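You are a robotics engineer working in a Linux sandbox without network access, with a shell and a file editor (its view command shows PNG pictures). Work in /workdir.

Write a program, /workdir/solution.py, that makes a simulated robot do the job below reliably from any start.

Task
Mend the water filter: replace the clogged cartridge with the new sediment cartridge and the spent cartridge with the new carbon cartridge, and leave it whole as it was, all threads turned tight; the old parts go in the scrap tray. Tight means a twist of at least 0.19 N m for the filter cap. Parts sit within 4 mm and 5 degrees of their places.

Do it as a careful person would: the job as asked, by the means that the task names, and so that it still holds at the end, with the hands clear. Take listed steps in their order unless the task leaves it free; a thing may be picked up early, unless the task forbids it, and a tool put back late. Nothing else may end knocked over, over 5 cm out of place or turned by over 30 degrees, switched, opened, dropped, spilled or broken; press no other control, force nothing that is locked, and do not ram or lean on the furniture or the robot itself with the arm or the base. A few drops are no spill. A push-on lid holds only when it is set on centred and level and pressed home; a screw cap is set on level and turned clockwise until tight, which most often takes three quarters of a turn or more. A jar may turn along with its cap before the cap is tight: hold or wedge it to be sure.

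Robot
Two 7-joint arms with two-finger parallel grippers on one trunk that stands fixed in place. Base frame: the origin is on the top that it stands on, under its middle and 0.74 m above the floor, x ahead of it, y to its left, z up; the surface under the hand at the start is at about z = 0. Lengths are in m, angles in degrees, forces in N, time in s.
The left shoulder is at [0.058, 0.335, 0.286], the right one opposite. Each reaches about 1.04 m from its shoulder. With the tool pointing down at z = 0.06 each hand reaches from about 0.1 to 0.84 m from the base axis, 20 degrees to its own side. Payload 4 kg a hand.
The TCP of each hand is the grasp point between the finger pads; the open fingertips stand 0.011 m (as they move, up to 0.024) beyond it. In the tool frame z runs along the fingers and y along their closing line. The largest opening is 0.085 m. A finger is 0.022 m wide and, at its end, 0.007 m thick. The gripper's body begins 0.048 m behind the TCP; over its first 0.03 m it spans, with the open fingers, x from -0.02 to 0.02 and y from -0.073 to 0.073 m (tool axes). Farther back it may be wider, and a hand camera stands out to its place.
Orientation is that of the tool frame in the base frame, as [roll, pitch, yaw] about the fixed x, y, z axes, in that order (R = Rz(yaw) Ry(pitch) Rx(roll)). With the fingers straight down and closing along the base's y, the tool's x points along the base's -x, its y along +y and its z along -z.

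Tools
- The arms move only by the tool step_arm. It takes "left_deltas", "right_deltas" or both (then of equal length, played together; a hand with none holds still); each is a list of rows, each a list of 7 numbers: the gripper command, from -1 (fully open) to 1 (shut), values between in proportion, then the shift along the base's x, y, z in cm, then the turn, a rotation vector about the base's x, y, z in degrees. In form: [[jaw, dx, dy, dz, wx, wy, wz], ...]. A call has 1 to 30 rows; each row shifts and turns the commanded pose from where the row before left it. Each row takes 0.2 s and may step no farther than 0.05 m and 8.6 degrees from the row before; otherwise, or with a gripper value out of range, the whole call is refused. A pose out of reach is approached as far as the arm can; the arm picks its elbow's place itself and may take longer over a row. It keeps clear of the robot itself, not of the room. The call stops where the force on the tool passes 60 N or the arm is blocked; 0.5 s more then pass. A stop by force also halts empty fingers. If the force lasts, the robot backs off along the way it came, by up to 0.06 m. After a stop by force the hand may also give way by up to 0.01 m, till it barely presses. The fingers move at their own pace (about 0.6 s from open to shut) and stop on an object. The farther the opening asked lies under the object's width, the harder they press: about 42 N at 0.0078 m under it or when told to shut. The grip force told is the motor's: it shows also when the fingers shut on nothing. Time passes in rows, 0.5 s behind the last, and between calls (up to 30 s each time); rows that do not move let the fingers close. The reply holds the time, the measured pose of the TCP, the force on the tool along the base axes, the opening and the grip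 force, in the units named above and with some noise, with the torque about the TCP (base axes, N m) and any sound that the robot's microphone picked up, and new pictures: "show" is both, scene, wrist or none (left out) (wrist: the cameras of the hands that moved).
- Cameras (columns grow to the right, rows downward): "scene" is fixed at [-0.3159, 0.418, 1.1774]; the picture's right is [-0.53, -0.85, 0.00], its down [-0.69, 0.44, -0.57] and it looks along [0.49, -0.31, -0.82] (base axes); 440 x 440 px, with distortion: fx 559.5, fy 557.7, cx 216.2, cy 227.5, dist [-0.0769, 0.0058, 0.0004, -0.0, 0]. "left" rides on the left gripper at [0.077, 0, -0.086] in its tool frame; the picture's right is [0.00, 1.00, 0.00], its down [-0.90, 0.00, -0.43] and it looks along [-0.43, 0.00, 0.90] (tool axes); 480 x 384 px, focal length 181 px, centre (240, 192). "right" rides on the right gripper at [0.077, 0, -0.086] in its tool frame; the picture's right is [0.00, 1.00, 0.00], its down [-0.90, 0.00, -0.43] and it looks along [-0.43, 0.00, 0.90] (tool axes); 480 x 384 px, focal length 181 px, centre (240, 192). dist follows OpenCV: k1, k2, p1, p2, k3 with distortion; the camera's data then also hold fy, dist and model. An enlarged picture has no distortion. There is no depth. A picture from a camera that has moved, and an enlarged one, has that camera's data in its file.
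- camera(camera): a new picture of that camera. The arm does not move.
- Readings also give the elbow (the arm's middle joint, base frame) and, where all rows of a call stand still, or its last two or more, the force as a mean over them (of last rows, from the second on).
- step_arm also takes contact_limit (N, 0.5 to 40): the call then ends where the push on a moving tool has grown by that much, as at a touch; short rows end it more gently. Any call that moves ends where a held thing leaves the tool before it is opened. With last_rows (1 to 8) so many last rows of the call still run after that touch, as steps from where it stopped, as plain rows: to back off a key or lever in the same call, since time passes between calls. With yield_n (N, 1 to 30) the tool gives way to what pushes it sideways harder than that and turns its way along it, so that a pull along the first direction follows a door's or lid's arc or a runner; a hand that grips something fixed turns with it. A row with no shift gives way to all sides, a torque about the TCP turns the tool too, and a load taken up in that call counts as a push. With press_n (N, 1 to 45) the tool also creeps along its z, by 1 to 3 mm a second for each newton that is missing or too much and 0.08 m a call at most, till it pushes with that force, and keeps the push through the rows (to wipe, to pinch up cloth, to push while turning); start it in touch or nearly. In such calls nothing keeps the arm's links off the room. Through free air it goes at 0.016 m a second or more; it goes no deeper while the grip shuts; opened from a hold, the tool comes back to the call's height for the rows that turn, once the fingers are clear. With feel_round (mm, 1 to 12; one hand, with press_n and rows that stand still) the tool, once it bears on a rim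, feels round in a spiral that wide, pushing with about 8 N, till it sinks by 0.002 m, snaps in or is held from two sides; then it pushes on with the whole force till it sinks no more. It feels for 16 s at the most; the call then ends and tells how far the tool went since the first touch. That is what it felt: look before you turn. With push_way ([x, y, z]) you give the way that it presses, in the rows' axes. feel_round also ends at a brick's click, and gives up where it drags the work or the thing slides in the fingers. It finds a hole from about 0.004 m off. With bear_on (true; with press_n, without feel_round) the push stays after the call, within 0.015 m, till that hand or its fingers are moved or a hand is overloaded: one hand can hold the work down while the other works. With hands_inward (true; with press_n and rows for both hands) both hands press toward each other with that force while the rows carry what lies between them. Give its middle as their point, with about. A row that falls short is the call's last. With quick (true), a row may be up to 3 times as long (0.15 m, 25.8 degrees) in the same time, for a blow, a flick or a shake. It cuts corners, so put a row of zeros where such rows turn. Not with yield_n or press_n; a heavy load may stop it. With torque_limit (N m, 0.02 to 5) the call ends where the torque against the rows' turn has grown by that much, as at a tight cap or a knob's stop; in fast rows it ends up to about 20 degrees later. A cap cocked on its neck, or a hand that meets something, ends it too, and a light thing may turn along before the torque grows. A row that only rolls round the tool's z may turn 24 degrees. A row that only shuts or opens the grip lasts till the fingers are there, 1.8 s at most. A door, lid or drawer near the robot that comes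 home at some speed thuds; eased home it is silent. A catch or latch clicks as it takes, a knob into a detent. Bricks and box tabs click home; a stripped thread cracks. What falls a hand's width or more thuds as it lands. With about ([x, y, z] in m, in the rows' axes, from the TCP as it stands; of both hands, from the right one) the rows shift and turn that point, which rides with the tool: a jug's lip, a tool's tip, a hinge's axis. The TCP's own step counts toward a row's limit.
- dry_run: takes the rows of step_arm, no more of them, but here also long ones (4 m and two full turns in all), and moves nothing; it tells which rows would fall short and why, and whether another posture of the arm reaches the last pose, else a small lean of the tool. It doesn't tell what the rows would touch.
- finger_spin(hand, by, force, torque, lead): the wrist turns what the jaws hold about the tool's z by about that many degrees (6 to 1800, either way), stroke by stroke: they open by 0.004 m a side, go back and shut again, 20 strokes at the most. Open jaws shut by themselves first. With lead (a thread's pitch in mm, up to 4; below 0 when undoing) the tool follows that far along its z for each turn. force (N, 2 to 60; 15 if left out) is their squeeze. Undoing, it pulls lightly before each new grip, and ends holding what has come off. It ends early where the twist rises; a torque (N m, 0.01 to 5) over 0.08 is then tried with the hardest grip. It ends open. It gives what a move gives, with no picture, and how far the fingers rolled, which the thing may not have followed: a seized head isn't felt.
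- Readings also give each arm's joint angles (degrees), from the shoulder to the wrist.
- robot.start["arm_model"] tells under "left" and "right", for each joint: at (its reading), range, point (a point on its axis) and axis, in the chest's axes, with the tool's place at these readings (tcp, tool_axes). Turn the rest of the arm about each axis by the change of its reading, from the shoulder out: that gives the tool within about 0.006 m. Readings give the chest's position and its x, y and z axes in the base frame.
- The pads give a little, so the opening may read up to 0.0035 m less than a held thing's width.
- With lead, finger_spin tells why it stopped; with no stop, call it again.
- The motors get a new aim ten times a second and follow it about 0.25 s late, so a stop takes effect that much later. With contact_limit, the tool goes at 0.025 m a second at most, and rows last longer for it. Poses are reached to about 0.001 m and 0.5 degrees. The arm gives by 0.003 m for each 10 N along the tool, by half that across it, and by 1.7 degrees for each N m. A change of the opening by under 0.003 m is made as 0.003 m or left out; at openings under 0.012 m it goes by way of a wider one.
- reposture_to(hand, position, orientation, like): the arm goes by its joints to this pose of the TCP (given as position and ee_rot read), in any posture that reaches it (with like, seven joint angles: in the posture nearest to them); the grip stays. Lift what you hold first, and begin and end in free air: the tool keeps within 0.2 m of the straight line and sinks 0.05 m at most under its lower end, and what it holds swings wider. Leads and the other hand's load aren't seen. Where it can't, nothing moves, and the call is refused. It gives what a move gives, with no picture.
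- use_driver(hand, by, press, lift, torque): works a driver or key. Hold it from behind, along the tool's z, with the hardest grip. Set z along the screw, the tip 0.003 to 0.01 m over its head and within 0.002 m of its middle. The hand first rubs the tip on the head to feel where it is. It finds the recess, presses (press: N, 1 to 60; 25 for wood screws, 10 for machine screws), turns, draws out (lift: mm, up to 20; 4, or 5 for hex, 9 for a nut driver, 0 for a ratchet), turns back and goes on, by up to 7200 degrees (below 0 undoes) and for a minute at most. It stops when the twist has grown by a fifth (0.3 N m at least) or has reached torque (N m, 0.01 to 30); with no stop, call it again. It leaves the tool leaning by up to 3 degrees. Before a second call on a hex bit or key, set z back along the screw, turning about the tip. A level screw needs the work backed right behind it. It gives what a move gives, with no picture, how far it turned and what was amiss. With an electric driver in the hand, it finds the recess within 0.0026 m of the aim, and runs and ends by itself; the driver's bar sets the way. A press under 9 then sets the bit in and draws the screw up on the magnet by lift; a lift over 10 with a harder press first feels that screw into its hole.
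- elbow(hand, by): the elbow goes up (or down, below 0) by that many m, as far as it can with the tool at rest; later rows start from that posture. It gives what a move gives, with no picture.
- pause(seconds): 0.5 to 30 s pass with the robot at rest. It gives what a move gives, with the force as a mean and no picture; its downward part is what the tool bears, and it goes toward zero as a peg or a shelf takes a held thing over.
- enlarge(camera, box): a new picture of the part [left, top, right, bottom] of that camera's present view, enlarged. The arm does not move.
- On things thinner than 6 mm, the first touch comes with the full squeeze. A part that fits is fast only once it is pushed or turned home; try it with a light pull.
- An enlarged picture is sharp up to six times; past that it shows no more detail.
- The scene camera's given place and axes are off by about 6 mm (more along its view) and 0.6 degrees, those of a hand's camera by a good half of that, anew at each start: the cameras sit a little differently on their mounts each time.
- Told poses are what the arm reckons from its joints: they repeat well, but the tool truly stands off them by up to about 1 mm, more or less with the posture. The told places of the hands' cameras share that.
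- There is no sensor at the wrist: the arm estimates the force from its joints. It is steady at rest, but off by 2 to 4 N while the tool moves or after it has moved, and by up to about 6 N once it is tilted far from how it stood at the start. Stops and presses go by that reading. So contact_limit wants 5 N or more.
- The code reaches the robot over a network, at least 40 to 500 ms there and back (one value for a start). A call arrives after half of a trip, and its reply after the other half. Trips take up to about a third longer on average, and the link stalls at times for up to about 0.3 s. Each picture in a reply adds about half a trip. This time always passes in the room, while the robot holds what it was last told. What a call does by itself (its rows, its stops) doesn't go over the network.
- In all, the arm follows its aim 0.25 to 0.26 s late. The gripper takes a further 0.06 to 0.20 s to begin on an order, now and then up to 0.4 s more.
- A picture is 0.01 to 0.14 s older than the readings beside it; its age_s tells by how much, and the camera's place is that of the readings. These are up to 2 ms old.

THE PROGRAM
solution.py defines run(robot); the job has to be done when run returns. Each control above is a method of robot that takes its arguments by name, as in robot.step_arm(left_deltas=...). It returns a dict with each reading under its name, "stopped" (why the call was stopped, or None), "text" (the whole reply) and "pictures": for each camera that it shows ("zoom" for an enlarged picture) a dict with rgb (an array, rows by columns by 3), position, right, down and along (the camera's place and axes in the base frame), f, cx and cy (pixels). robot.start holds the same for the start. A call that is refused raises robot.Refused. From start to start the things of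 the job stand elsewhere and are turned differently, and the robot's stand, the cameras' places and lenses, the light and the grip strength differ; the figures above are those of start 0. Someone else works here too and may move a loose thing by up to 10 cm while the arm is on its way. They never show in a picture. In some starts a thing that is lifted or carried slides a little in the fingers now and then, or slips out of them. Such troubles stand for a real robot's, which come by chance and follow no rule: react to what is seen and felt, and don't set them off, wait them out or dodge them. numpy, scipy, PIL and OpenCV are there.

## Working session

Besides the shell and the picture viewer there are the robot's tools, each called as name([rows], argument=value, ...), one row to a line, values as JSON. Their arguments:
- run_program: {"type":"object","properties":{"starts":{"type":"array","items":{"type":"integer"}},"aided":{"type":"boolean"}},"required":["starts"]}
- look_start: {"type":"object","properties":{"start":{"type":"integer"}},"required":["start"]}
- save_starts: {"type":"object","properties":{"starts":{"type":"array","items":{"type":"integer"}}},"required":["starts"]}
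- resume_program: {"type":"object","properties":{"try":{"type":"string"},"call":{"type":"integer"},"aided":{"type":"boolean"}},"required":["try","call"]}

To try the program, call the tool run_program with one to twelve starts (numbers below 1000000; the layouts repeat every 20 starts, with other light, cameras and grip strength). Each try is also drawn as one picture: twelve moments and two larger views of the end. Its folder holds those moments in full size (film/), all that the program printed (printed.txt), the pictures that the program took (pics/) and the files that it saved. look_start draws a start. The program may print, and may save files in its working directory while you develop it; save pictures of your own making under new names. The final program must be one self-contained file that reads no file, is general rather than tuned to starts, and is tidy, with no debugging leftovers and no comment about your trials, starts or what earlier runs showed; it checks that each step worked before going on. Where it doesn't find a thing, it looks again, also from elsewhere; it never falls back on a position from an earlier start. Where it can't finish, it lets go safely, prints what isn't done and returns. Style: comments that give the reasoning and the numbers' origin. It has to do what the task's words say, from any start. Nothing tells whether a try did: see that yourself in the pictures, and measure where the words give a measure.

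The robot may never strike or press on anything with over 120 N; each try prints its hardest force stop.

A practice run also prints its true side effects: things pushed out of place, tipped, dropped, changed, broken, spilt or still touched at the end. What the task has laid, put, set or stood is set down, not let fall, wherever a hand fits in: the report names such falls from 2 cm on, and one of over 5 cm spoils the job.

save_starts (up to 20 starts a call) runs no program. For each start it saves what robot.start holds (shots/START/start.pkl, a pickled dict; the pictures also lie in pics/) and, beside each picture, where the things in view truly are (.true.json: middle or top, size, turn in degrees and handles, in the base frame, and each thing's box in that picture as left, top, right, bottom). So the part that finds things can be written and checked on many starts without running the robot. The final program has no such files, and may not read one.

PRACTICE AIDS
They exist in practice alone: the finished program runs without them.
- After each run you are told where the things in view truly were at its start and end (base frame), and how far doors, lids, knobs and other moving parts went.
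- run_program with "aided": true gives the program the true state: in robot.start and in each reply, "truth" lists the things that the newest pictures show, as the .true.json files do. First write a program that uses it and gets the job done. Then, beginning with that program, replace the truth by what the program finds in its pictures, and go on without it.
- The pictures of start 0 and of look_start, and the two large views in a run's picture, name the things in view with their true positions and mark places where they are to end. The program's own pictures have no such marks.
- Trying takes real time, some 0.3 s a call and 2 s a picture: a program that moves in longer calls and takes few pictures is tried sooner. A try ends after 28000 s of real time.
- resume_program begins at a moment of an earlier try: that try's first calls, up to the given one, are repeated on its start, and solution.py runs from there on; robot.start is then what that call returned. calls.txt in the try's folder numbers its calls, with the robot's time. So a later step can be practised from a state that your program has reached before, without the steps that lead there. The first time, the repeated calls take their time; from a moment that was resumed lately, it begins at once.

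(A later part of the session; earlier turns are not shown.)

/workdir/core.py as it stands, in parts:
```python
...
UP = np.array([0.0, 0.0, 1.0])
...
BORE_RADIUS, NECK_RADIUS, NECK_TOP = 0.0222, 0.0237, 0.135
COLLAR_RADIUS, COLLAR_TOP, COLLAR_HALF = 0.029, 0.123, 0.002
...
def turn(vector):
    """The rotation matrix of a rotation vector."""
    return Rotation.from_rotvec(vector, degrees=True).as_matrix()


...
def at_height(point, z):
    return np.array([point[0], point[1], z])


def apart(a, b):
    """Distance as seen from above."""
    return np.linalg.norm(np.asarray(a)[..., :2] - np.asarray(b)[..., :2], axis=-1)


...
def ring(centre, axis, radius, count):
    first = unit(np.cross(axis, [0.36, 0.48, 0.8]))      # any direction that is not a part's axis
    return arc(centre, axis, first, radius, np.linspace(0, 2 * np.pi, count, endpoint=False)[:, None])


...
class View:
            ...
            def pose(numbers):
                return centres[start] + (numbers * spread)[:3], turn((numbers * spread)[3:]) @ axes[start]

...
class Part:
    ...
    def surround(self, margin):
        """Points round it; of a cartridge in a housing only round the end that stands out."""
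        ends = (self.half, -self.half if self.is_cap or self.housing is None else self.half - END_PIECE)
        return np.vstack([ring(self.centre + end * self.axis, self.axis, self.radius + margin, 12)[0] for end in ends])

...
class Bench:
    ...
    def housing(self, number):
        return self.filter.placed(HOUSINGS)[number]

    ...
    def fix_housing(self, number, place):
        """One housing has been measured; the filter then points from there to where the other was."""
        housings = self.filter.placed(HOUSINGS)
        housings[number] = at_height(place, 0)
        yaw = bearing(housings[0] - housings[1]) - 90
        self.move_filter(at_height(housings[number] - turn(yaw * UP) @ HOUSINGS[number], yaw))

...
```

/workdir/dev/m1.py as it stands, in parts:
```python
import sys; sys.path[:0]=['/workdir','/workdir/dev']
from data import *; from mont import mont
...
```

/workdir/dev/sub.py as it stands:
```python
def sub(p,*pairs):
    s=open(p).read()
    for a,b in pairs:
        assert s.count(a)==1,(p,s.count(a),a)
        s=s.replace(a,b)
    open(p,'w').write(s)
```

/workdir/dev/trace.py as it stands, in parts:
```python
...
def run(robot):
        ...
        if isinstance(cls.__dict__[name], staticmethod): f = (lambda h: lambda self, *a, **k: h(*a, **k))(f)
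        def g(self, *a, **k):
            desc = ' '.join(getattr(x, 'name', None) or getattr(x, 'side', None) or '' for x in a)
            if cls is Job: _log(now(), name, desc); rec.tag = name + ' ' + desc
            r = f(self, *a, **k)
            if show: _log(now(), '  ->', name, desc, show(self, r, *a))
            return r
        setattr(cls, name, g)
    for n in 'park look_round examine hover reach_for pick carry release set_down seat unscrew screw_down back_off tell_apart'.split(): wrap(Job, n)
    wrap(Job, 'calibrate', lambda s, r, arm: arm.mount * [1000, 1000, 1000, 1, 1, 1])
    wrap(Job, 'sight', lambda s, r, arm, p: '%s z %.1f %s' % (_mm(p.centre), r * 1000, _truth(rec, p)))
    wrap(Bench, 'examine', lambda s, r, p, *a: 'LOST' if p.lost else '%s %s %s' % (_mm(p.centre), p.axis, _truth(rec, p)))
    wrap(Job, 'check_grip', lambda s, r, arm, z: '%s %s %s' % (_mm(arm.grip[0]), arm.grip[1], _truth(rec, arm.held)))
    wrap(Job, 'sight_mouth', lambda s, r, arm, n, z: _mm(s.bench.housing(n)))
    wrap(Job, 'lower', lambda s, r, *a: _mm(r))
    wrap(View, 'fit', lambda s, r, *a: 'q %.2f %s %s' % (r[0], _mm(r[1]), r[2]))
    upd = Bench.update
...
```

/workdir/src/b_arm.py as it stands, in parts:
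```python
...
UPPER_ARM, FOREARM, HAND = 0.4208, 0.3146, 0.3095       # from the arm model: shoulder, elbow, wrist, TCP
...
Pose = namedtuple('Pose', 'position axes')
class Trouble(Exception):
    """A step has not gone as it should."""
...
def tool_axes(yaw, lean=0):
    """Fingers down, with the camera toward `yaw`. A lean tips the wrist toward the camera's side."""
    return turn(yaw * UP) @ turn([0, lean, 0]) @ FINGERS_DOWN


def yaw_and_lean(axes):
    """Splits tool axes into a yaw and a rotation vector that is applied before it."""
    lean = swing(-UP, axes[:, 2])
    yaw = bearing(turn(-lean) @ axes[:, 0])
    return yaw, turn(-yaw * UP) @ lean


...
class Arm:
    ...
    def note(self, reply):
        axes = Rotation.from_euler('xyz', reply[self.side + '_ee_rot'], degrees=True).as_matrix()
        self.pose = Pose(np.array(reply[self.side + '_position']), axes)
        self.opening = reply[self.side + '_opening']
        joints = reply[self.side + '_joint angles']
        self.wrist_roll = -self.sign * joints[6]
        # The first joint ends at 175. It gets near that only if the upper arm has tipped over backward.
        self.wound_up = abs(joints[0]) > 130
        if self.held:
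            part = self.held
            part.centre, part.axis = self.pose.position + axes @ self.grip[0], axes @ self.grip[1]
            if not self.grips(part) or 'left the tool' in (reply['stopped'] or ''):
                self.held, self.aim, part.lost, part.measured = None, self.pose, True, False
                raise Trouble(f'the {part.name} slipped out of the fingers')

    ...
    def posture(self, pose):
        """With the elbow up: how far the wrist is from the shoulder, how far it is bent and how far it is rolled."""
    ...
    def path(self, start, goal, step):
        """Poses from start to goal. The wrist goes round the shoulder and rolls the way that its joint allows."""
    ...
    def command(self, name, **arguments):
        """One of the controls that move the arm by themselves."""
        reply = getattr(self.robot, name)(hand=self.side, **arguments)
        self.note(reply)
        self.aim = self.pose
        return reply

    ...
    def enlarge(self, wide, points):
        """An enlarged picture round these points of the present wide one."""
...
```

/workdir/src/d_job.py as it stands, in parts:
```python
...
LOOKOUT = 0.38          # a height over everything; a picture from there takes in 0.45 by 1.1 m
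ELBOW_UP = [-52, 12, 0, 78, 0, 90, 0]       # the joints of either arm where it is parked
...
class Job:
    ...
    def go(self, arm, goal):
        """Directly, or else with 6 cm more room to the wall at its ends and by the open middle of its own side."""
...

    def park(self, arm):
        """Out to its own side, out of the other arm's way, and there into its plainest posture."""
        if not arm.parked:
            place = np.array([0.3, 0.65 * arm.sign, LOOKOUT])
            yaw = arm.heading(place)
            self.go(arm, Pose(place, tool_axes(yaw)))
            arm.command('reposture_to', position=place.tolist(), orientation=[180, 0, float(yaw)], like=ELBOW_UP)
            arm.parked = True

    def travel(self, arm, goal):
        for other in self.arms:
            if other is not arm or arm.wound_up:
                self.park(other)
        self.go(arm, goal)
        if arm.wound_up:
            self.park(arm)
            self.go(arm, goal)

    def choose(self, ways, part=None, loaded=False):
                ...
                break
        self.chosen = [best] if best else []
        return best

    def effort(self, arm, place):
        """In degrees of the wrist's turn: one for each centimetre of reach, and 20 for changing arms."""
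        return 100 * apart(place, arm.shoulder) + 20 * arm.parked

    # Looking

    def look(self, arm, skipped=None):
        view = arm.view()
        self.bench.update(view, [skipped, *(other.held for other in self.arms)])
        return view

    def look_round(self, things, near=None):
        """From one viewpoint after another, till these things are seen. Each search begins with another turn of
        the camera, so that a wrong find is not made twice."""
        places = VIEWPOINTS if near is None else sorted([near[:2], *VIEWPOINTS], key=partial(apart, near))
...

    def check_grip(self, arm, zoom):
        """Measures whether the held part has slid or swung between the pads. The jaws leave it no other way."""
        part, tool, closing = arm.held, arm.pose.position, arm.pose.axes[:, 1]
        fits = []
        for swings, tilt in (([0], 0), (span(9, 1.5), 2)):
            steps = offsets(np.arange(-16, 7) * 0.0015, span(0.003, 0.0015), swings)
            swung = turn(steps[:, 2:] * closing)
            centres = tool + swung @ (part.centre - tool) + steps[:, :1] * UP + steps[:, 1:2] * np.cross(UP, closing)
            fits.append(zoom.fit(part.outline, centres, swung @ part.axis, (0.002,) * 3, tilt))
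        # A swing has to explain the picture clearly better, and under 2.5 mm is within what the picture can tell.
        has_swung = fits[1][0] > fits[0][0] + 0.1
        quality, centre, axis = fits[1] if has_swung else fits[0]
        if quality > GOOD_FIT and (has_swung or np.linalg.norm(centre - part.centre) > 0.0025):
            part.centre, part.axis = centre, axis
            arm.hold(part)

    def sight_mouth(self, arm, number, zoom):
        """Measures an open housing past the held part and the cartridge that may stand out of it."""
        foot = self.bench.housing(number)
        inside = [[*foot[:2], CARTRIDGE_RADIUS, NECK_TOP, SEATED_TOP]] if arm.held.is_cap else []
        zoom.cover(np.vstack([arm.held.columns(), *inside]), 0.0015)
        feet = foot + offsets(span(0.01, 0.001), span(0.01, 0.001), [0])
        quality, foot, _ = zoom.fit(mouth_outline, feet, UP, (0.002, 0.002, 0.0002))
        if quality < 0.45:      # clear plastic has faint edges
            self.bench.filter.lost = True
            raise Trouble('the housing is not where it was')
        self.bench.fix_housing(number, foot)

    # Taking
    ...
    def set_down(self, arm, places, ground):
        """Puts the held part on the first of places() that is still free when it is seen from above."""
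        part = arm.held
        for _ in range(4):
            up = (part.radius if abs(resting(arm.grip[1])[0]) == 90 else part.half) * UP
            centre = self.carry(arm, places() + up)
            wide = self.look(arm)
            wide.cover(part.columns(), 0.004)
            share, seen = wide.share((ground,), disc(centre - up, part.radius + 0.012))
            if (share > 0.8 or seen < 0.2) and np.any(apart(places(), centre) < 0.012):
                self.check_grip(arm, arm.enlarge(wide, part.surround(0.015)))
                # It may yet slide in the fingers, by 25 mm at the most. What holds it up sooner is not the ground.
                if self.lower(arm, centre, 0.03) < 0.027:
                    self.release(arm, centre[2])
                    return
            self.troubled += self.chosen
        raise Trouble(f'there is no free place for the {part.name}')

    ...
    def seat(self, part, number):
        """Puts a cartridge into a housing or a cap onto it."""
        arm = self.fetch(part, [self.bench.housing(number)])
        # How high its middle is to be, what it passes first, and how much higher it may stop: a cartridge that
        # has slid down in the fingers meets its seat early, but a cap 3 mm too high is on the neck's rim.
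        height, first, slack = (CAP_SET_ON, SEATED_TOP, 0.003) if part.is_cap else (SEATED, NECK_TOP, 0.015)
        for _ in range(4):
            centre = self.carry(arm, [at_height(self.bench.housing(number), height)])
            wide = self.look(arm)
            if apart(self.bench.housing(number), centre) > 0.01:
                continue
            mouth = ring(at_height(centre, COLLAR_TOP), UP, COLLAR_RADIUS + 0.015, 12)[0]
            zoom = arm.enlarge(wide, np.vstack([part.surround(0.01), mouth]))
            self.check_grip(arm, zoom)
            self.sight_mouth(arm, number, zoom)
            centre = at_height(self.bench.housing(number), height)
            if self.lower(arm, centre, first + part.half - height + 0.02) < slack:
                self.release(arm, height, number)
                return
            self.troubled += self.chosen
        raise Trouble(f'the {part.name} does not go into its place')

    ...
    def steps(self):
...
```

```bash
cd /workdir
cat > /tmp/e.py <<'E'
import sys; sys.path.insert(0,'/workdir/dev')
from sub import sub
sub('/workdir/src/b_arm.py',
("""        # The first joint ends at 175. It gets near that only if the upper arm has tipped over backward.
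        self.wound_up = abs(joints[0]) > 130
""","""        # How far the first joint is from pointing at the wrist. An elbow that swings out makes up to 90. With more
        # the upper arm has tipped over backward, and the joint will soon be at its end.
        self.winding = joints[0] + self.sign * self.heading(self.pose.position - HAND * axes[:, 2])
        self.wound_up = abs(self.winding) > 100
"""),
("""    # Looking

    def view(self):""","""    def reposture(self, joints):
        \"\"\"Takes the posture nearest to these joint angles; the upright hand stays where it is.\"\"\"
        self.command('reposture_to', position=self.aim.position.tolist(), like=[float(angle) for angle in joints],
                     orientation=[180, 0, float(yaw_and_lean(self.aim.axes)[0])])

    # Looking

    def view(self):"""))
sub('/workdir/src/d_job.py',
("""    def park(self, arm):
        \"\"\"Out to its own side, out of the other arm's way, and there into its plainest posture.\"\"\"
        if not arm.parked:
            place = np.array([0.3, 0.65 * arm.sign, LOOKOUT])
            yaw = arm.heading(place)
            self.go(arm, Pose(place, tool_axes(yaw)))
            arm.command('reposture_to', position=place.tolist(), orientation=[180, 0, float(yaw)], like=ELBOW_UP)
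            arm.parked = True

    def travel(self, arm, goal):
        for other in self.arms:
            if other is not arm or arm.wound_up:
                self.park(other)
        self.go(arm, goal)
        if arm.wound_up:
            self.park(arm)
            self.go(arm, goal)
""","""    def unwind(self, arm):
        \"\"\"With the upper arm upright, the first and the third joint can turn against each other while the hand stays.
        Under a load that is refused unless it goes in small steps.\"\"\"
        heading = np.clip(arm.heading(arm.aim.position), -50, 50)       # that is well clear of the mast
        self.go(arm, Pose(arm.shoulder + turn(heading * UP) @ [FOREARM, 0, UPPER_ARM - HAND], tool_axes(heading)))
        for winding in np.linspace(arm.winding, 0, 6)[1:]:
            arm.reposture([winding - arm.sign * heading, 0, winding, 90, 0, 90, 0])

    def park(self, arm):
        \"\"\"Out to its own side, out of the other arm's way, and there into its plainest posture.\"\"\"
        if not arm.parked:
            if arm.wound_up:
                self.unwind(arm)
            place = np.array([0.3, 0.65 * arm.sign, LOOKOUT])
            self.go(arm, Pose(place, tool_axes(arm.heading(place))))
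            arm.reposture(ELBOW_UP)
            arm.parked = True

    def travel(self, arm, goal):
        for other in self.arms:
            if other is not arm:
                self.park(other)
        if not arm.wound_up:
            self.go(arm, goal)
        if arm.wound_up:
            self.unwind(arm)
            self.go(arm, goal)
"""),
("""    def sight_mouth(self, arm, number, zoom):
        \"\"\"Measures an open housing past the held part and the cartridge that may stand out of it.\"\"\"
        foot = self.bench.housing(number)
""","""    def sight_mouth(self, arm, number, wide):
        \"\"\"Measures an open housing past the held part and the cartridge that may stand out of it.\"\"\"
        foot = self.bench.housing(number)
        zoom = arm.enlarge(wide, ring(at_height(foot, NECK_TOP), UP, COLLAR_RADIUS + 0.014, 12)[0])
"""),
("""        if quality < 0.45:      # clear plastic has faint edges
            self.bench.filter.lost = True
            raise Trouble('the housing is not where it was')
        self.bench.fix_housing(number, foot)
""","""        if quality > 0.5 and apart(foot, self.bench.housing(number)) < 0.003:      # TEMP
            self.bench.fix_housing(number, foot)
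"""),
("""            mouth = ring(at_height(centre, COLLAR_TOP), UP, COLLAR_RADIUS + 0.015, 12)[0]
            zoom = arm.enlarge(wide, np.vstack([part.surround(0.01), mouth]))
            self.check_grip(arm, zoom)
            self.sight_mouth(arm, number, zoom)
""","""            self.check_grip(arm, wide)
            self.sight_mouth(arm, number, wide)
"""),
("self.check_grip(arm, arm.enlarge(wide, part.surround(0.015)))","self.check_grip(arm, wide)"),
("def check_grip(self, arm, zoom):","def check_grip(self, arm, wide):"),
("""        fits = []
        for swings""","""        zoom, fits = arm.enlarge(wide, part.surround(0.015)), []
        for swings"""))
sub('/workdir/dev/trace.py',("'park look_round","'unwind look_round"))
E
python /tmp/e.py && ./build.sh dev
```

```text
1569 core.py
```

run_program(starts=[0,2,4,6,7,9,10,11], aided=true)

```text
start 0: the program ran to its end; ended at 1157 s after 778 calls; force stops 0; side effects: none; picture: runs/019_start0/film.png
truly, at the start (base frame, m): sediment cartridge middle [0.251, 0.265, 0.063], turned 91.0 degrees; carbon cartridge middle [0.332, 0.221, 0.063], turned 120.0 degrees; filter cap middle [0.255, 0.058, 0.146], turned -90.0 degrees; filter cap middle [0.255, -0.058, 0.146], turned -90.0 degrees; clogged cartridge middle [0.255, 0.058, 0.101], turned -90.0 degrees; spent cartridge middle [0.255, -0.058, 0.101], turned -90.0 degrees; scrap tray top [0.245, -0.29, 0.004], turned -90.0 degrees; leaflet middle [0.545, 0.035, 0.133], turned -85.0 degrees; water filter middle [0.283, 0.009, 0.068], turned -90.0 degrees; scrap tray middle [0.245, -0.29, 0.018], turned -90.0 degrees
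truly, at the end (base frame, m): sediment cartridge middle [0.254, 0.057, 0.101], turned 56.0 degrees; carbon cartridge middle [0.34, 0.2, 0.063], turned 119.0 degrees; filter cap middle [0.38, 0.321, 0.023], turned -130.0 degrees; filter cap middle [0.501, 0.361, 0.023], turned -116.0 degrees; clogged cartridge middle [0.292, -0.338, 0.067], turned -154.0 degrees; spent cartridge middle [0.288, -0.249, 0.067], turned -125.0 degrees; scrap tray top [0.245, -0.29, 0.004], turned -90.0 degrees
 442.7 #261 Trying to put in the carbon cartridge: the carbon cartridge does not go into its place.
 524.0 #317 Trying to put in the carbon cartridge: the carbon cartridge does not go into its place.
 609.9 #373 Trying to put in the carbon cartridge: the carbon cartridge does not go into its place.
 692.2 #428 Trying to put in the carbon cartridge: the carbon cartridge does not go into its place.
 763.8 #482 Trying to put in the carbon cartridge: the carbon cartridge does not go into its place.
 835.0 #537 Trying to put in the carbon cartridge: the carbon cartridge does not go into its place.
 907.5 #593 Trying to put in the carbon cartridge: the carbon cartridge does not go into its place.
 983.4 #650 Trying to put in the carbon cartridge: the carbon cartridge does not go into its place.
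1056.6 #706 Trying to put in the carbon cartridge: the carbon cartridge does not go into its place.
1130.5 #763 Trying to put in the carbon cartridge: the carbon cartridge does not go into its place.
Not done: put in the carbon cartridge, screw on the first cap, screw on the second cap, check the scrap tray, take the hands away.
end 1157.3 #778

start 2: the program ran to its end; ended at 773 s after 374 calls; force stops 0; side effects: none; picture: runs/019_start2/film.png
truly, at the start (base frame, m): sediment cartridge middle [0.172, 0.135, 0.063], turned 153.0 degrees; carbon cartridge middle [0.34, 0.276, 0.063], turned 113.0 degrees; filter cap middle [0.305, 0.108, 0.146], turned -90.0 degrees; filter cap middle [0.305, -0.008, 0.146], turned -90.0 degrees; clogged cartridge middle [0.305, 0.108, 0.101], turned -90.0 degrees; spent cartridge middle [0.305, -0.008, 0.101], turned -90.0 degrees; scrap tray top [0.295, -0.24, 0.004], turned -90.0 degrees; leaflet middle [0.597, 0.15, 0.133], turned -90.0 degrees; water filter middle [0.333, 0.059, 0.068], turned -90.0 degrees; scrap tray middle [0.295, -0.24, 0.018], turned -90.0 degrees
truly, at the end (base frame, m): sediment cartridge middle [0.306, 0.108, 0.101], turned 170.0 degrees; carbon cartridge middle [0.306, -0.007, 0.101], turned 45.0 degrees; filter cap middle [0.304, 0.108, 0.146], turned 172.0 degrees; filter cap middle [0.304, -0.008, 0.146], turned 179.0 degrees; clogged cartridge middle [0.342, -0.282, 0.067], turned -140.0 degrees; spent cartridge middle [0.34, -0.194, 0.067], turned -117.0 degrees
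 425.7 #222 Trying to put in the carbon cartridge: the carbon cartridge slipped out of the fingers.
The filter is mended.
end  772.4 #374

start 4: the program ran to its end; ended at 756 s after 372 calls; force stops 0; side effects: none; picture: runs/019_start4/film.png
truly, at the start (base frame, m): sediment cartridge middle [0.137, 0.199, 0.063], turned 95.0 degrees; carbon cartridge middle [0.139, 0.006, 0.063], turned 102.0 degrees; filter cap middle [0.255, 0.008, 0.146], turned -90.0 degrees; filter cap middle [0.255, -0.108, 0.146], turned -90.0 degrees; clogged cartridge middle [0.255, 0.008, 0.101], turned -90.0 degrees; spent cartridge middle [0.255, -0.108, 0.101], turned -90.0 degrees; scrap tray top [0.245, -0.34, 0.004], turned -90.0 degrees; leaflet middle [0.517, -0.089, 0.133], turned -92.0 degrees; scrap tray middle [0.245, -0.34, 0.018], turned -90.0 degrees; water filter middle [0.283, -0.041, 0.068], turned -90.0 degrees
truly, at the end (base frame, m): sediment cartridge middle [0.257, 0.008, 0.101], turned 157.0 degrees; carbon cartridge middle [0.255, -0.107, 0.101], turned 95.0 degrees; filter cap middle [0.256, 0.008, 0.146], turned -155.0 degrees; filter cap middle [0.255, -0.108, 0.146], turned 98.0 degrees; clogged cartridge middle [0.285, -0.388, 0.067], turned -163.0 degrees; spent cartridge middle [0.293, -0.294, 0.067], turned -157.0 degrees; scrap tray top [0.245, -0.34, 0.004], turned -90.0 degrees
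 348.8 #174 Trying to scrap the spent cartridge: the spent cartridge slipped out of the fingers.
The filter is mended.
end  755.8 #372

start 6: the program ran to its end; ended at 664 s after 358 calls; force stops 0; side effects: none; picture: runs/019_start6/film.png
truly, at the start (base frame, m): sediment cartridge middle [0.193, 0.145, 0.063], turned -26.0 degrees; carbon cartridge middle [0.348, 0.16, 0.063], turned 59.0 degrees; filter cap middle [0.305, 0.008, 0.146], turned -90.0 degrees; filter cap middle [0.305, -0.108, 0.146], turned -90.0 degrees; clogged cartridge middle [0.305, 0.008, 0.101], turned -90.0 degrees; spent cartridge middle [0.305, -0.108, 0.101], turned -90.0 degrees; scrap tray top [0.295, -0.34, 0.004], turned -90.0 degrees; scrap tray middle [0.295, -0.34, 0.018], turned -90.0 degrees; leaflet middle [0.582, -0.045, 0.133], turned -96.0 degrees; water filter middle [0.333, -0.041, 0.068], turned -90.0 degrees
truly, at the end (base frame, m): sediment cartridge middle [0.304, 0.008, 0.101], turned -47.0 degrees; carbon cartridge middle [0.306, -0.108, 0.101], turned 42.0 degrees; filter cap middle [0.305, 0.008, 0.146], turned 177.0 degrees; filter cap middle [0.305, -0.108, 0.146], turned 176.0 degrees; clogged cartridge middle [0.345, -0.379, 0.067], turned -153.0 degrees; spent cartridge middle [0.342, -0.296, 0.067], turned -105.0 degrees; scrap tray top [0.295, -0.34, 0.004], turned -90.0 degrees
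The filter is mended.
end  663.5 #358

start 7: the program ran to its end; ended at 659 s after 343 calls; force stops 0; side effects: none; picture: runs/019_start7/film.png
truly, at the start (base frame, m): sediment cartridge middle [0.355, 0.278, 0.063], turned 58.0 degrees; carbon cartridge middle [0.282, 0.237, 0.063], turned -127.0 degrees; filter cap middle [0.355, 0.108, 0.146], turned -90.0 degrees; filter cap middle [0.355, -0.008, 0.146], turned -90.0 degrees; clogged cartridge middle [0.355, 0.108, 0.101], turned -90.0 degrees; spent cartridge middle [0.355, -0.008, 0.101], turned -90.0 degrees; scrap tray top [0.345, -0.24, 0.004], turned -90.0 degrees; water filter middle [0.383, 0.059, 0.068], turned -90.0 degrees; leaflet middle [0.619, 0.077, 0.133], turned -98.0 degrees; scrap tray middle [0.345, -0.24, 0.018], turned -90.0 degrees
truly, at the end (base frame, m): sediment cartridge middle [0.355, 0.108, 0.101], turned 31.0 degrees; carbon cartridge middle [0.355, -0.008, 0.101], turned -153.0 degrees; filter cap middle [0.354, 0.108, 0.146], turned 177.0 degrees; filter cap middle [0.355, -0.008, 0.146], turned 178.0 degrees; clogged cartridge middle [0.301, -0.195, 0.067], turned -117.0 degrees; spent cartridge middle [0.39, -0.284, 0.067], turned -129.0 degrees; scrap tray top [0.345, -0.24, 0.004], turned -90.0 degrees
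The filter is mended.
end  659.4 #343

start 9: the program ran to its end; ended at 208 s after 101 calls; force stops 0; side effects: none; picture: runs/019_start9/film.png
truly, at the start (base frame, m): sediment cartridge middle [0.251, 0.253, 0.063], turned 156.0 degrees; carbon cartridge middle [0.118, 0.112, 0.063], turned -140.0 degrees; filter cap middle [0.305, 0.108, 0.146], turned -90.0 degrees; filter cap middle [0.305, -0.008, 0.146], turned -90.0 degrees; clogged cartridge middle [0.305, 0.108, 0.101], turned -90.0 degrees; spent cartridge middle [0.305, -0.008, 0.101], turned -90.0 degrees; scrap tray top [0.295, -0.24, 0.004], turned -90.0 degrees; leaflet middle [0.56, 0.031, 0.133], turned -82.0 degrees; water filter middle [0.333, 0.059, 0.068], turned -90.0 degrees; scrap tray middle [0.295, -0.24, 0.018], turned -90.0 degrees
truly, at the end (base frame, m): sediment cartridge middle [0.251, 0.253, 0.063], turned 156.0 degrees; carbon cartridge middle [0.118, 0.112, 0.063], turned -140.0 degrees; filter cap middle [0.367, 0.278, 0.023], turned -149.0 degrees; filter cap middle [0.305, -0.008, 0.146], turned -89.0 degrees; clogged cartridge middle [0.303, 0.108, 0.101], turned -89.0 degrees; spent cartridge middle [0.305, -0.008, 0.101], turned -89.0 degrees; scrap tray top [0.295, -0.24, 0.004], turned -90.0 degrees
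Trying to take off the first cap: it found no way there; nothing moved.
Trying to take off the first cap: it found no way there; nothing moved.
Trying to take off the first cap: it found no way there; nothing moved.
Trying to take off the first cap: it found no way there; nothing moved.
Trying to take off the first cap: it found no way there; nothing moved.
Trying to take off the first cap: it found no way there; nothing moved.
Trying to take off the first cap: it found no way there; nothing moved.
Trying to take off the first cap: it found no way there; nothing moved.
Trying to take off the first cap: it found no way there; nothing moved.
Trying to take off the first cap: it found no way there; nothing moved.
Trying to put down what is held: it found no way there; nothing moved.
Trying to put down what is held: it found no way there; nothing moved.
Not done: take off the first cap, take off the second cap, tell the old cartridges apart, scrap the clogged cartridge, scrap the spent cartridge, put in the sediment cartridge, put in the carbon cartridge, screw on the first cap, screw on the second cap, check the scrap tray, take the hands away.
end  207.7 #89

start 10: the program ran to its end; ended at 648 s after 348 calls; force stops 0; side effects: none; picture: runs/019_start10/film.png
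truly, at the start (base frame, m): sediment cartridge middle [0.21, -0.026, 0.063], turned 138.0 degrees; carbon cartridge middle [0.466, 0.167, 0.063], turned -24.0 degrees; filter cap middle [0.355, -0.042, 0.146], turned -90.0 degrees; filter cap middle [0.355, -0.158, 0.146], turned -90.0 degrees; clogged cartridge middle [0.355, -0.042, 0.101], turned -90.0 degrees; spent cartridge middle [0.355, -0.158, 0.101], turned -90.0 degrees; scrap tray top [0.345, -0.39, 0.004], turned -90.0 degrees; leaflet middle [0.647, -0.034, 0.133], turned -91.0 degrees; scrap tray middle [0.345, -0.39, 0.018], turned -90.0 degrees; water filter middle [0.383, -0.091, 0.068], turned -90.0 degrees
truly, at the end (base frame, m): sediment cartridge middle [0.355, -0.042, 0.101], turned 120.0 degrees; carbon cartridge middle [0.356, -0.158, 0.101], turned -61.0 degrees; filter cap middle [0.355, -0.042, 0.146], turned 174.0 degrees; clogged cartridge middle [0.391, -0.436, 0.067], turned -152.0 degrees; spent cartridge middle [0.391, -0.346, 0.067], turned -123.0 degrees; scrap tray top [0.345, -0.39, 0.004], turned -90.0 degrees
The filter is mended.
end  647.6 #348

start 11: the program ran to its end; ended at 716 s after 339 calls; force stops 0; side effects: none; picture: runs/019_start11/film.png
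truly, at the start (base frame, m): sediment cartridge middle [0.424, 0.225, 0.063], turned -40.0 degrees; carbon cartridge middle [0.254, 0.234, 0.063], turned 154.0 degrees; filter cap middle [0.355, 0.058, 0.146], turned -90.0 degrees; filter cap middle [0.355, -0.058, 0.146], turned -90.0 degrees; clogged cartridge middle [0.355, 0.058, 0.101], turned -90.0 degrees; spent cartridge middle [0.355, -0.058, 0.101], turned -90.0 degrees; scrap tray top [0.345, -0.29, 0.004], turned -90.0 degrees; leaflet middle [0.659, 0.063, 0.133], turned -92.0 degrees; water filter middle [0.383, 0.009, 0.068], turned -90.0 degrees; scrap tray middle [0.345, -0.29, 0.018], turned -90.0 degrees
truly, at the end (base frame, m): sediment cartridge middle [0.355, 0.058, 0.101], turned -67.0 degrees; carbon cartridge middle [0.353, -0.059, 0.101], turned 128.0 degrees; filter cap middle [0.354, 0.059, 0.146], turned 176.0 degrees; filter cap middle [0.353, -0.057, 0.146], turned 176.0 degrees; clogged cartridge middle [0.392, -0.331, 0.067], turned -142.0 degrees; spent cartridge middle [0.392, -0.241, 0.067], turned -117.0 degrees; scrap tray top [0.345, -0.29, 0.004], turned -90.0 degrees
The filter is mended.
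end  715.5 #339
```

```bash
cd /workdir; cat > dev/tr.sh <<'E'
#!/bin/bash
# tr.sh run from to [pattern-to-drop]
grep -v "${4:-zzzz}" /workdir/runs/$1/trace.txt | awk -v a=$2 -v b=$3 '$1>=a && $1<=b' | sed -E 's/ Tz [-0-9.]+//; s/stopped in row ([0-9]+).*force on the tool changed.*/TOUCH \1/; s/ +/ /g' | cut -c1-175
E
chmod +x dev/tr.sh; dev/tr.sh 019_start9 135 175 "fit "; echo; dev/tr.sh 019_start0 385 445
```

```text
 136.6 #64 step_arm l [0.3046, 0.1081, 0.1563] [179.9, -0.2, 176.1] F [1.6, 1.0, -0.5] op 0.0729 [-10, 57, -96, 119, 58, 79, 76] 
 138.8 #65 step_arm l [0.3042, 0.108, 0.1565] [179.8, -0.2, 176.1] F [2.0, 1.5, -0.4] op 0.0575 [-10, 57, -96, 119, 58, 79, 76] 
 142.8 #66 step_arm l [0.3033, 0.1078, 0.1588] [179.7, 0.5, 98.5] F [-4.3, 4.5, -5.0] op 0.0575 [100, 50, 99, 123, -52, 75, -78] 
 144.3 #67 step_arm l [0.3036, 0.1076, 0.159] [179.6, 0.6, 98.4] F [1.1, 0.2, -1.2] op 0.0729 [100, 50, 99, 123, -52, 75, -77] 
 148.5 #68 step_arm l [0.3048, 0.108, 0.1592] [179.9, -0.1, 176.2] F [2.3, 1.8, -0.5] op 0.0729 [-10, 57, -96, 119, 58, 80, 76] 
 150.3 #69 step_arm l [0.3045, 0.1077, 0.1594] [179.9, -0.1, 176.2] F [2.3, 1.9, -0.5] op 0.058 [-10, 57, -96, 119, 58, 80, 76] 
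 154.4 #70 step_arm l [0.3036, 0.1072, 0.1621] [179.7, 0.3, 98.6] F [-2.3, 2.9, -2.1] op 0.058 [100, 50, 99, 122, -51, 76, -78] 
 155.5 #71 step_arm l [0.305, 0.1074, 0.1659] [179.7, 0.2, 98.3] F [1.4, 1.1, -2.1] op 0.058 [100, 49, 99, 122, -51, 76, -78] 
 157.4 #72 step_arm l [0.3039, 0.1084, 0.2109] [179.8, 0.0, 98.2] F [1.7, 1.8, -2.6] op 0.058 [103, 46, 104, 117, -45, 81, -82] 
 157.4 #72 set_down left 
 157.4 #72 carry left 
 158.6 #73 step_arm l [0.3038, 0.1086, 0.2405] [179.8, 0.0, 98.2] F [1.7, 0.5, -2.7] op 0.058 [105, 44, 108, 113, -42, 84, -84] 
 162.4 #74 step_arm l [0.3247, 0.2865, 0.2401] [179.9, 0.4, -10.4] F [0.8, -0.6, -1.3] op 0.058 [113, 6, 113, 122, -7, 61, 14] 
 162.4 #74 unwind left
 164.5 #75 step_arm l [0.3662, 0.2793, 0.3973] [180.0, 0.0, -10.4] F [0.9, 1.6, -2.2] op 0.058 [114, 6, 115, 92, -6, 91, 12] 
 164.5 #75 back_off 
 164.5 #75 set_down left 
 164.5 #75 carry left 
 164.5 #75 unwind left
 164.5 #75 back_off 
 164.5 #75 set_down left 
 164.5 #75 carry left 
 164.5 #75 unwind left
 164.5 #75 back_off 
 164.5 #75 set_down left 
 164.5 #75 carry left 
 164.5 #75 unwind left
 164.5 #75 back_off 
 164.5 #75 set_down left 
 164.5 #75 carry left 
 164.5 #75 unwind left
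 164.5 #75 back_off 
 164.5 #75 set_down left 
 164.5 #75 carry left 
 164.5 #75 unwind left
 164.5 #75 back_off 
 164.5 #75 set_down left 
 164.5 #75 carry left 
 164.5 #75 unwind left
 164.5 #75 back_off 
 164.5 #75 set_down left 
 164.5 #75 carry left 
 164.5 #75 unwind left
 164.5 #75 back_off 
 164.5 #75 set_down left 
 164.5 #75 carry left 
 164.5 #75 unwind left
 164.5 #75 back_off 
 164.5 #75 set_down left 
 164.5 #75 carry left 
 164.5 #75 unwind left
 164.5 #75 ===== put down what is held
 164.5 #75 back_off 
 164.5 #75 set_down left 
 164.5 #75 carry left 
 164.5 #75 unwind left
 164.5 #75 back_off 
 164.5 #75 set_down left 
 164.5 #75 carry left 
 164.5 #75 unwind left

 387.4 #218 step_arm l [0.3321, 0.2215, 0.2397] [-179.9, -0.3, -22.4] F [-1.6, -0.8, 0.7] op 0.0853 [-11, 4, -35, 116, 3, 60, -2] 
 388.6 #219 step_arm l [0.3316, 0.2203, 0.1894] [-179.9, -0.1, -22.5] F [-3.1, 0.9, 0.6] op 0.0853 [-8, 10, -34, 122, 7, 50, -8] 
 388.6 #219 sight left carbon cartridge
 388.6 #221 -> fit q 0.89 [332.5, 221.0, 62.2] [0. 0. 1.]
 388.6 #221 -> sight left carbon cartridge [332.5, 221.0, 62.5] z 62.2 err [0.5, -0.0, -0.5] tilt 0
 390.4 #222 step_arm l [0.3317, 0.2204, 0.1897] [-179.9, -0.1, -22.5] F [-3.0, 0.8, 0.5] op 0.0853 [-8, 10, -34, 122, 7, 50, -8] 
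 391.5 #223 step_arm l [0.3323, 0.2213, 0.1895] [-179.9, -0.1, -22.5] F [-3.2, 0.9, 0.1] op 0.0853 [-9, 10, -34, 122, 7, 50, -7] 
 392.5 #224 step_arm l [0.3325, 0.2214, 0.1835] [-179.9, -0.1, -22.5] F [-1.0, 0.6, 1.0] op 0.0853 [-8, 10, -34, 123, 8, 48, -8] 
 395.5 #225 step_arm l [0.3323, 0.221, 0.1232] [-179.9, -0.1, -22.5] F [-0.4, 1.4, 1.4] op 0.0853 [-4, 19, -32, 129, 17, 36, -18] 
 395.5 #225 sight left carbon cartridge
 395.5 #227 -> fit q 0.87 [332.1, 221.3, 62.0] [0. 0. 1.]
 395.5 #227 -> sight left carbon cartridge [332.1, 221.3, 62.5] z 62.0 err [0.1, 0.3, -0.5] tilt 0
 397.4 #228 step_arm l [0.3314, 0.2217, 0.123] [-179.9, -0.1, -22.5] F [1.2, 1.7, 0.9] op 0.0853 [-5, 19, -32, 129, 17, 36, -18] 
 399.5 #229 step_arm l [0.3315, 0.2217, 0.1231] [-179.8, -0.1, -22.5] F [1.2, 1.4, 1.0] op 0.0388 [-4, 19, -32, 129, 17, 36, -18] 
 402.0 #230 step_arm l [0.3316, 0.2216, 0.3204] [-179.8, -0.1, -22.5] F [-1.8, 2.1, -0.8] op 0.0388 [-14, -1, -35, 105, 0, 76, 2] 
 402.0 #230 carry left 
 405.0 #231 step_arm l [0.2382, -0.0256, 0.3196] [-180.0, -0.3, -63.4] F [0.0, -0.5, -1.4] op 0.0388 [24, 20, -54, 89, 16, 79, -16] 
 405.0 #232 TRACK filter [0.2545 0.0003 0.0026] -> [ 0.263 -0.003 0. ] cpu 0.1
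 405.0 #232 check_grip left 
 405.0 #233 -> fit q 0.74 [238.7, -25.4, 258.3] [-0.0016 0.0031 1. ]
 405.0 #233 -> fit q 0.92 [238.0, -25.4, 257.8] [0.0078 0.0115 0.9999]
 405.0 #233 -> check_grip left [-0.6, 0.0, 61.8] [-0.0015 -0. -1. ] err [-1.0, 0.6, -1.2] tilt 1
 405.0 #233 sight_mouth left 
 405.0 #234 -> fit q 0.62 [254.3, -57.8, 0.0] [0. 0. 1.]
 405.0 #234 -> sight_mouth left [263.0, -61.0, 0.0]
 405.0 #234 lower left 
 409.2 #235 step_arm l [0.2635, -0.0614, 0.3193] [-180.0, 0.0, -63.3] F [-2.2, 0.4, -0.8] op 0.0388 [30, 26, -51, 81, 20, 83, -17] 
 410.4 #236 step_arm l [0.2632, -0.0609, 0.2792] [-180.0, 0.0, -63.3] F [-1.4, -0.4, -1.4] op 0.0388 [30, 27, -50, 87, 21, 76, -19] 
 412.3 #237 step_arm l [0.2628, -0.0612, 0.2583] [-179.9, 0.0, -63.3] F [-1.2, 0.8, 0.2] op 0.0388 [30, 29, -51, 89, 23, 73, -20] TOUCH 6
 412.3 #237 -> lower left 96.0
 412.3 #237 carry left 
 413.7 #238 step_arm l [0.2629, -0.0617, 0.3204] [-180.0, 0.0, -63.3] F [-1.2, -0.3, -1.5] op 0.0388 [30, 26, -52, 81, 20, 83, -18] 
 415.0 #239 step_arm l [0.2474, -0.03, 0.32] [-179.9, 0.1, -62.7] F [-1.0, 0.8, 0.2] op 0.0388 [25, 21, -53, 87, 17, 80, -16] 
 415.0 #240 check_grip left 
 415.0 #241 -> fit q 0.73 [248.2, -29.7, 258.2] [-0.0015 -0.001 1. ]
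 415.0 #241 -> fit q 0.93 [247.6, -29.7, 258.0] [0.0093 0.0045 0.9999]
 415.0 #241 -> check_grip left [-0.0, -0.0, 62.0] [-0.0015 -0. -1. ] err [-0.4, 1.3, -1.0] tilt 0
 415.0 #241 sight_mouth left 
 415.0 #242 -> fit q 0.64 [254.8, -57.8, -0.1] [0. 0. 1.]
 415.0 #242 -> sight_mouth left [263.0, -61.0, 0.0]
 415.0 #242 lower left 
 419.2 #243 step_arm l [0.2628, -0.061, 0.3199] [-179.9, 0.1, -62.8] F [-0.8, 1.1, 0.3] op 0.0388 [30, 26, -51, 81, 20, 83, -18] 
 420.4 #244 step_arm l [0.2627, -0.061, 0.279] [-180.0, 0.1, -62.7] F [-2.1, 1.8, -0.3] op 0.0388 [30, 28, -51, 86, 22, 76, -20] 
 422.4 #245 step_arm l [0.2625, -0.0606, 0.2583] [-179.8, 0.1, -62.7] F [-1.8, 1.9, 0.9] op 0.0388 [30, 28, -50, 89, 23, 73, -21] TOUCH 6
 422.4 #245 -> lower left 95.8
 422.4 #245 carry left 
 423.8 #246 step_arm l [0.2624, -0.061, 0.3202] [-180.0, 0.1, -62.8] F [-1.0, -0.4, -1.8] op 0.0388 [30, 26, -51, 81, 20, 83, -18] 
 425.2 #247 step_arm l [0.237, -0.0376, 0.32] [179.9, 0.1, -42.7] F [-0.7, -0.8, -1.3] op 0.0388 [30, 20, -47, 87, 14, 80, -36] 
 425.2 #248 check_grip left 
 425.2 #249 -> fit q 0.79 [237.8, -37.3, 258.8] [0.0014 0.0011 1. ]
 425.2 #249 -> fit q 0.91 [237.2, -37.4, 258.4] [0.008 0.0091 0.9999]
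 425.2 #249 -> check_grip left [0.2, -0.0, 61.6] [-0.0021 -0. -1. ] err [-0.8, 0.6, -1.6] tilt 1
 425.2 #249 sight_mouth left 
 425.2 #250 -> fit q 0.68 [254.7, -57.7, -0.0] [0. 0. 1.]
 425.2 #250 -> sight_mouth left [263.0, -61.0, 0.0]
 425.2 #250 lower left 
 429.3 #251 step_arm l [0.2627, -0.0608, 0.3197] [-180.0, 0.0, -42.8] F [-1.8, 1.4, -0.6] op 0.0388 [33, 24, -46, 81, 17, 82, -35] 
 430.5 #252 step_arm l [0.263, -0.0607, 0.2791] [179.9, 0.0, -42.8] F [-1.2, 1.3, -3.0] op 0.0388 [32, 26, -46, 87, 19, 75, -37] 
 432.4 #253 step_arm l [0.2627, -0.061, 0.2582] [-180.0, 0.1, -42.8] F [-1.9, 1.1, 1.9] op 0.0388 [32, 27, -45, 89, 20, 72, -38] TOUCH 6
 432.4 #253 -> lower left 96.1
 432.4 #253 carry left 
 433.8 #254 step_arm l [0.2629, -0.0603, 0.3198] [-180.0, 0.0, -42.8] F [-1.6, 0.0, -1.9] op 0.0388 [32, 24, -46, 81, 17, 82, -35] 
 435.8 #255 step_arm l [0.2583, -0.0259, 0.32] [-180.0, -0.1, -82.4] F [-1.3, 2.5, -0.7] op 0.0388 [21, 23, -58, 87, 19, 81, 2] 
 435.8 #256 check_grip left 
 435.8 #257 -> fit q 0.73 [259.0, -26.2, 258.5] [-0.0005 0.0038 1. ]
 435.8 #257 -> fit q 0.93 [258.4, -26.0, 258.2] [0.011 0.0047 0.9999]
 435.8 #257 -> check_grip left [-0.0, -0.0, 61.8] [-0.0014 -0. -1. ] err [0.4, 1.0, -1.8] tilt 0
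 435.8 #257 sight_mouth left 
 435.8 #258 -> fit q 0.60 [254.4, -58.0, 0.1] [0. 0. 1.]
 435.8 #258 -> sight_mouth left [263.0, -61.0, 0.0]
 435.8 #258 lower left 
 439.6 #259 step_arm l [0.262, -0.061, 0.3198] [179.9, -0.1, -82.9] F [-1.2, 1.3, -1.2] op 0.0388 [28, 27, -56, 81, 22, 83, 0] 
 440.8 #260 step_arm l [0.2627, -0.0605, 0.2788] [179.9, -0.1, -82.8] F [-2.2, -0.1, -1.5] op 0.0388 [28, 29, -54, 87, 24, 77, -1] 
 442.7 #261 step_arm l [0.2631, -0.0608, 0.2582] [180.0, -0.1, -82.8] F [-1.4, 0.7, 0.4] op 0.0388 [28, 30, -54, 89, 24, 74, -2] TOUCH 6
 442.7 #261 -> lower left 95.9
 442.7 #261 !!!!! TROUBLE the carbon cartridge does not go into its place
 442.7 #261 back_off 
 442.7 #261 set_down left 
 442.7 #261 carry left 
 444.4 #262 step_arm l [0.2625, -0.0606, 0.3201] [179.9, -0.1, -82.9] F [-2.9, 0.1, -1.2] op 0.0388 [28, 27, -54, 81, 22, 83, 1] 
```

```bash
cd /workdir && cat > solution.py <<'E'
import numpy as np
def run(robot):
    s=robot.start
    J=list(s['left_joint angles']); print(J)
    def rp(pos,yaw,like):
        try:
            kw=dict(like=[float(x) for x in like]) if like is not None else {}
            r=robot.reposture_to(hand='left',position=[float(x) for x in pos],orientation=[180,0,float(yaw)],**kw)
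            print('ok',np.round(pos,2),like,'->',r['time_s'],np.round(r['left_joint angles']),r['stopped']); return r
        except robot.Refused as e:
            print('REF',np.round(pos,2),like)
    P=[0.3662,0.2793,0.3973]
    for w in (83,62,41,20,0):
        rp(P,-10.4,[w+10,0,w,90,0,90,0])
    for by in (0.05,0.05):
        r=robot.elbow(hand='left',by=by); print(np.round(r['left_joint angles']), r['stopped'])
    for w in (83,62,41,20,0):
        rp(P,-10.4,[w+10,3,w,88,0,90,0])
    rp([0.45,0.263,0.38],-10.4,[10,12,0,80,0,90,0])
E
```

```text
(no output)
```

resume_program(try="019_start9", call=75)

```text
start 9: the program ran to its end; ended at 175 s after 13 calls; force stops 0; side effects: filter cap a is still touched; picture: runs/020_start9/film.png
truly, at the start (base frame, m): sediment cartridge middle [0.251, 0.253, 0.063], turned 156.0 degrees; carbon cartridge middle [0.118, 0.112, 0.063], turned -140.0 degrees; filter cap middle [0.305, 0.108, 0.146], turned -90.0 degrees; filter cap middle [0.305, -0.008, 0.146], turned -90.0 degrees; clogged cartridge middle [0.305, 0.108, 0.101], turned -90.0 degrees; spent cartridge middle [0.305, -0.008, 0.101], turned -90.0 degrees; scrap tray top [0.295, -0.24, 0.004], turned -90.0 degrees; leaflet middle [0.56, 0.031, 0.133], turned -82.0 degrees; water filter middle [0.333, 0.059, 0.068], turned -90.0 degrees; scrap tray middle [0.295, -0.24, 0.018], turned -90.0 degrees
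truly, at the end (base frame, m): sediment cartridge middle [0.251, 0.253, 0.063], turned 156.0 degrees; carbon cartridge middle [0.118, 0.112, 0.063], turned -140.0 degrees; filter cap middle [0.45, 0.263, 0.374], turned -149.0 degrees; filter cap middle [0.305, -0.008, 0.146], turned -89.0 degrees; clogged cartridge middle [0.303, 0.108, 0.101], turned -89.0 degrees; spent cartridge middle [0.305, -0.008, 0.101], turned -89.0 degrees; scrap tray top [0.295, -0.24, 0.004], turned -90.0 degrees; leaflet middle [0.56, 0.031, 0.133], turned -82.0 degrees; water filter middle [0.332, 0.059, 0.068], turned -89.0 degrees
[113.6, 6.4, 115.4, 92.0, -5.8, 90.8, 12.3]
REF [0.37 0.28 0.4 ] [93, 0, 83, 90, 0, 90, 0]
REF [0.37 0.28 0.4 ] [72, 0, 62, 90, 0, 90, 0]
REF [0.37 0.28 0.4 ] [51, 0, 41, 90, 0, 90, 0]
REF [0.37 0.28 0.4 ] [30, 0, 20, 90, 0, 90, 0]
REF [0.37 0.28 0.4 ] [10, 0, 0, 90, 0, 90, 0]
[114.   6. 116.  92.  -6.  91.  12.] None
[114.   6. 116.  92.  -6.  91.  12.] None
REF [0.37 0.28 0.4 ] [93, 3, 83, 88, 0, 90, 0]
REF [0.37 0.28 0.4 ] [72, 3, 62, 88, 0, 90, 0]
REF [0.37 0.28 0.4 ] [51, 3, 41, 88, 0, 90, 0]
REF [0.37 0.28 0.4 ] [30, 3, 20, 88, 0, 90, 0]
REF [0.37 0.28 0.4 ] [10, 3, 0, 88, 0, 90, 0]
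ok [0.45 0.26 0.38] [10, 12, 0, 80, 0, 90, 0] -> 174.7 [10. 11.  0. 81. -0. 88.  1.] None
```

```bash
cd /workdir && for s in 0 2 4 6 7 10 11; do echo "== $s: $(grep -c unwind runs/019_start$s/trace.txt) unwinds; TRACK filter $(grep -c 'TRACK filter' runs/019_start$s/trace.txt)"; grep -A2 -E "[0-9] sight_mouth" runs/019_start$s/trace.txt | grep "fit" | head -8 | awk '{printf "%s:%s(%s%s) ", $2,$6,$7,$8}'; echo; grep -A7 "unwind" runs/019_start$s/trace.txt | grep -E "step_arm|repos" | sed -E 's/.*(step_arm|reposture_to).* op ([0-9.]+) (\[[^]]*\]).*/\2 \3/' | cut -c1-24 | tr '\n' ' ' | cut -c1-700; echo; done
```

```text
== 0: 1 unwinds; TRACK filter 2
#208:0.63([254.5,58.3,) #234:0.62([254.3,-57.8,) #242:0.64([254.8,-57.8,) #250:0.68([254.7,-57.7,) #258:0.60([254.4,-58.0,) #290:0.61([254.8,-57.6,) #298:0.65([254.4,-57.8,) #306:0.62([255.0,-57.7,) 
0.0853 [-94, -2, -108, 8 0.0853 [-84, -11, -87, 8 0.0853 [-44, 2, -66, 89, 0.0853 [-22, 1, -42, 89, 0.0853 [-22, 1, -42, 89, 0.0853 [-22, 1, -42, 89, 0.0853 [-24, -12, -34, 1 

== 2: 1 unwinds; TRACK filter 1
#202:0.63([305.5,108.3,) #246:0.60([305.4,-7.9,) #271:0.58([305.2,108.0,) #325:0.64([305.1,-7.8,) 
0.0853 [76, -4, 64, 92,  0.0853 [76, -4, 64, 92,  0.0853 [61, -3, 50, 92,  0.0853 [49, -2, 39, 92,  0.0853 [49, -2, 40, 92,  0.0853 [29, -1, 20, 91,  0.0853 [29, -1, 20, 91,  

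== 4: 2 unwinds; TRACK filter 1
#220:0.52([254.1,7.4,) #245:0.65([254.0,-108.1,) #270:0.56([254.0,7.4,) #324:0.68([255.2,-107.8,) 
0.0851 [78, -4, 64, 92,  0.0851 [68, -3, 55, 92,  0.0851 [48, -2, 36, 91,  0.0851 [48, -2, 36, 91,  0.0851 [25, -1, 14, 91,  0.0851 [25, -1, 15, 91,  0.0851 [43, -2, -5, 104, 0.0851 [-64, -2, -108, 8 0.0851 [-26, 5, -80, 89, 0.0851 [-17, 2, -69, 89, 0.0851 [-10, 2, -60, 89, 0.0851 [4, 1, -46, 89, 1 0.0851 [4, 1, -46, 89, 1 0.0851 [7, -24, -30, 134 

== 6: 1 unwinds; TRACK filter 4
#204:0.60([304.7,7.7,) #229:0.66([305.0,-108.5,) #257:0.58([305.3,7.9,) #311:0.68([305.9,-108.0,) 
0.0852 [-56, -4, -98, 89 0.0852 [-27, 5, -81, 89, 0.0852 [-18, 2, -68, 89, 0.0852 [-9, 1, -59, 89,  0.0852 [3, 1, -46, 90, 0 0.0852 [3, 1, -46, 90, 0 0.0852 [4, -8, -44, 125, 

== 7: 0 unwinds; TRACK filter 1
#193:0.61([354.2,108.5,) #218:0.68([354.7,-7.8,) #243:0.64([354.3,108.3,) #296:0.64([355.0,-7.6,) 

== 10: 0 unwinds; TRACK filter 1
#195:0.68([354.8,-42.5,) #222:0.65([354.6,-159.7,) #249:0.59([354.8,-42.5,) #302:0.47([354.5,-158.4,) 

== 11: 0 unwinds; TRACK filter 1
#191:0.62([354.5,58.1,) #215:0.65([354.6,-57.8,) #240:0.63([354.5,57.9,) #291:0.61([353.0,-57.3,) 
```

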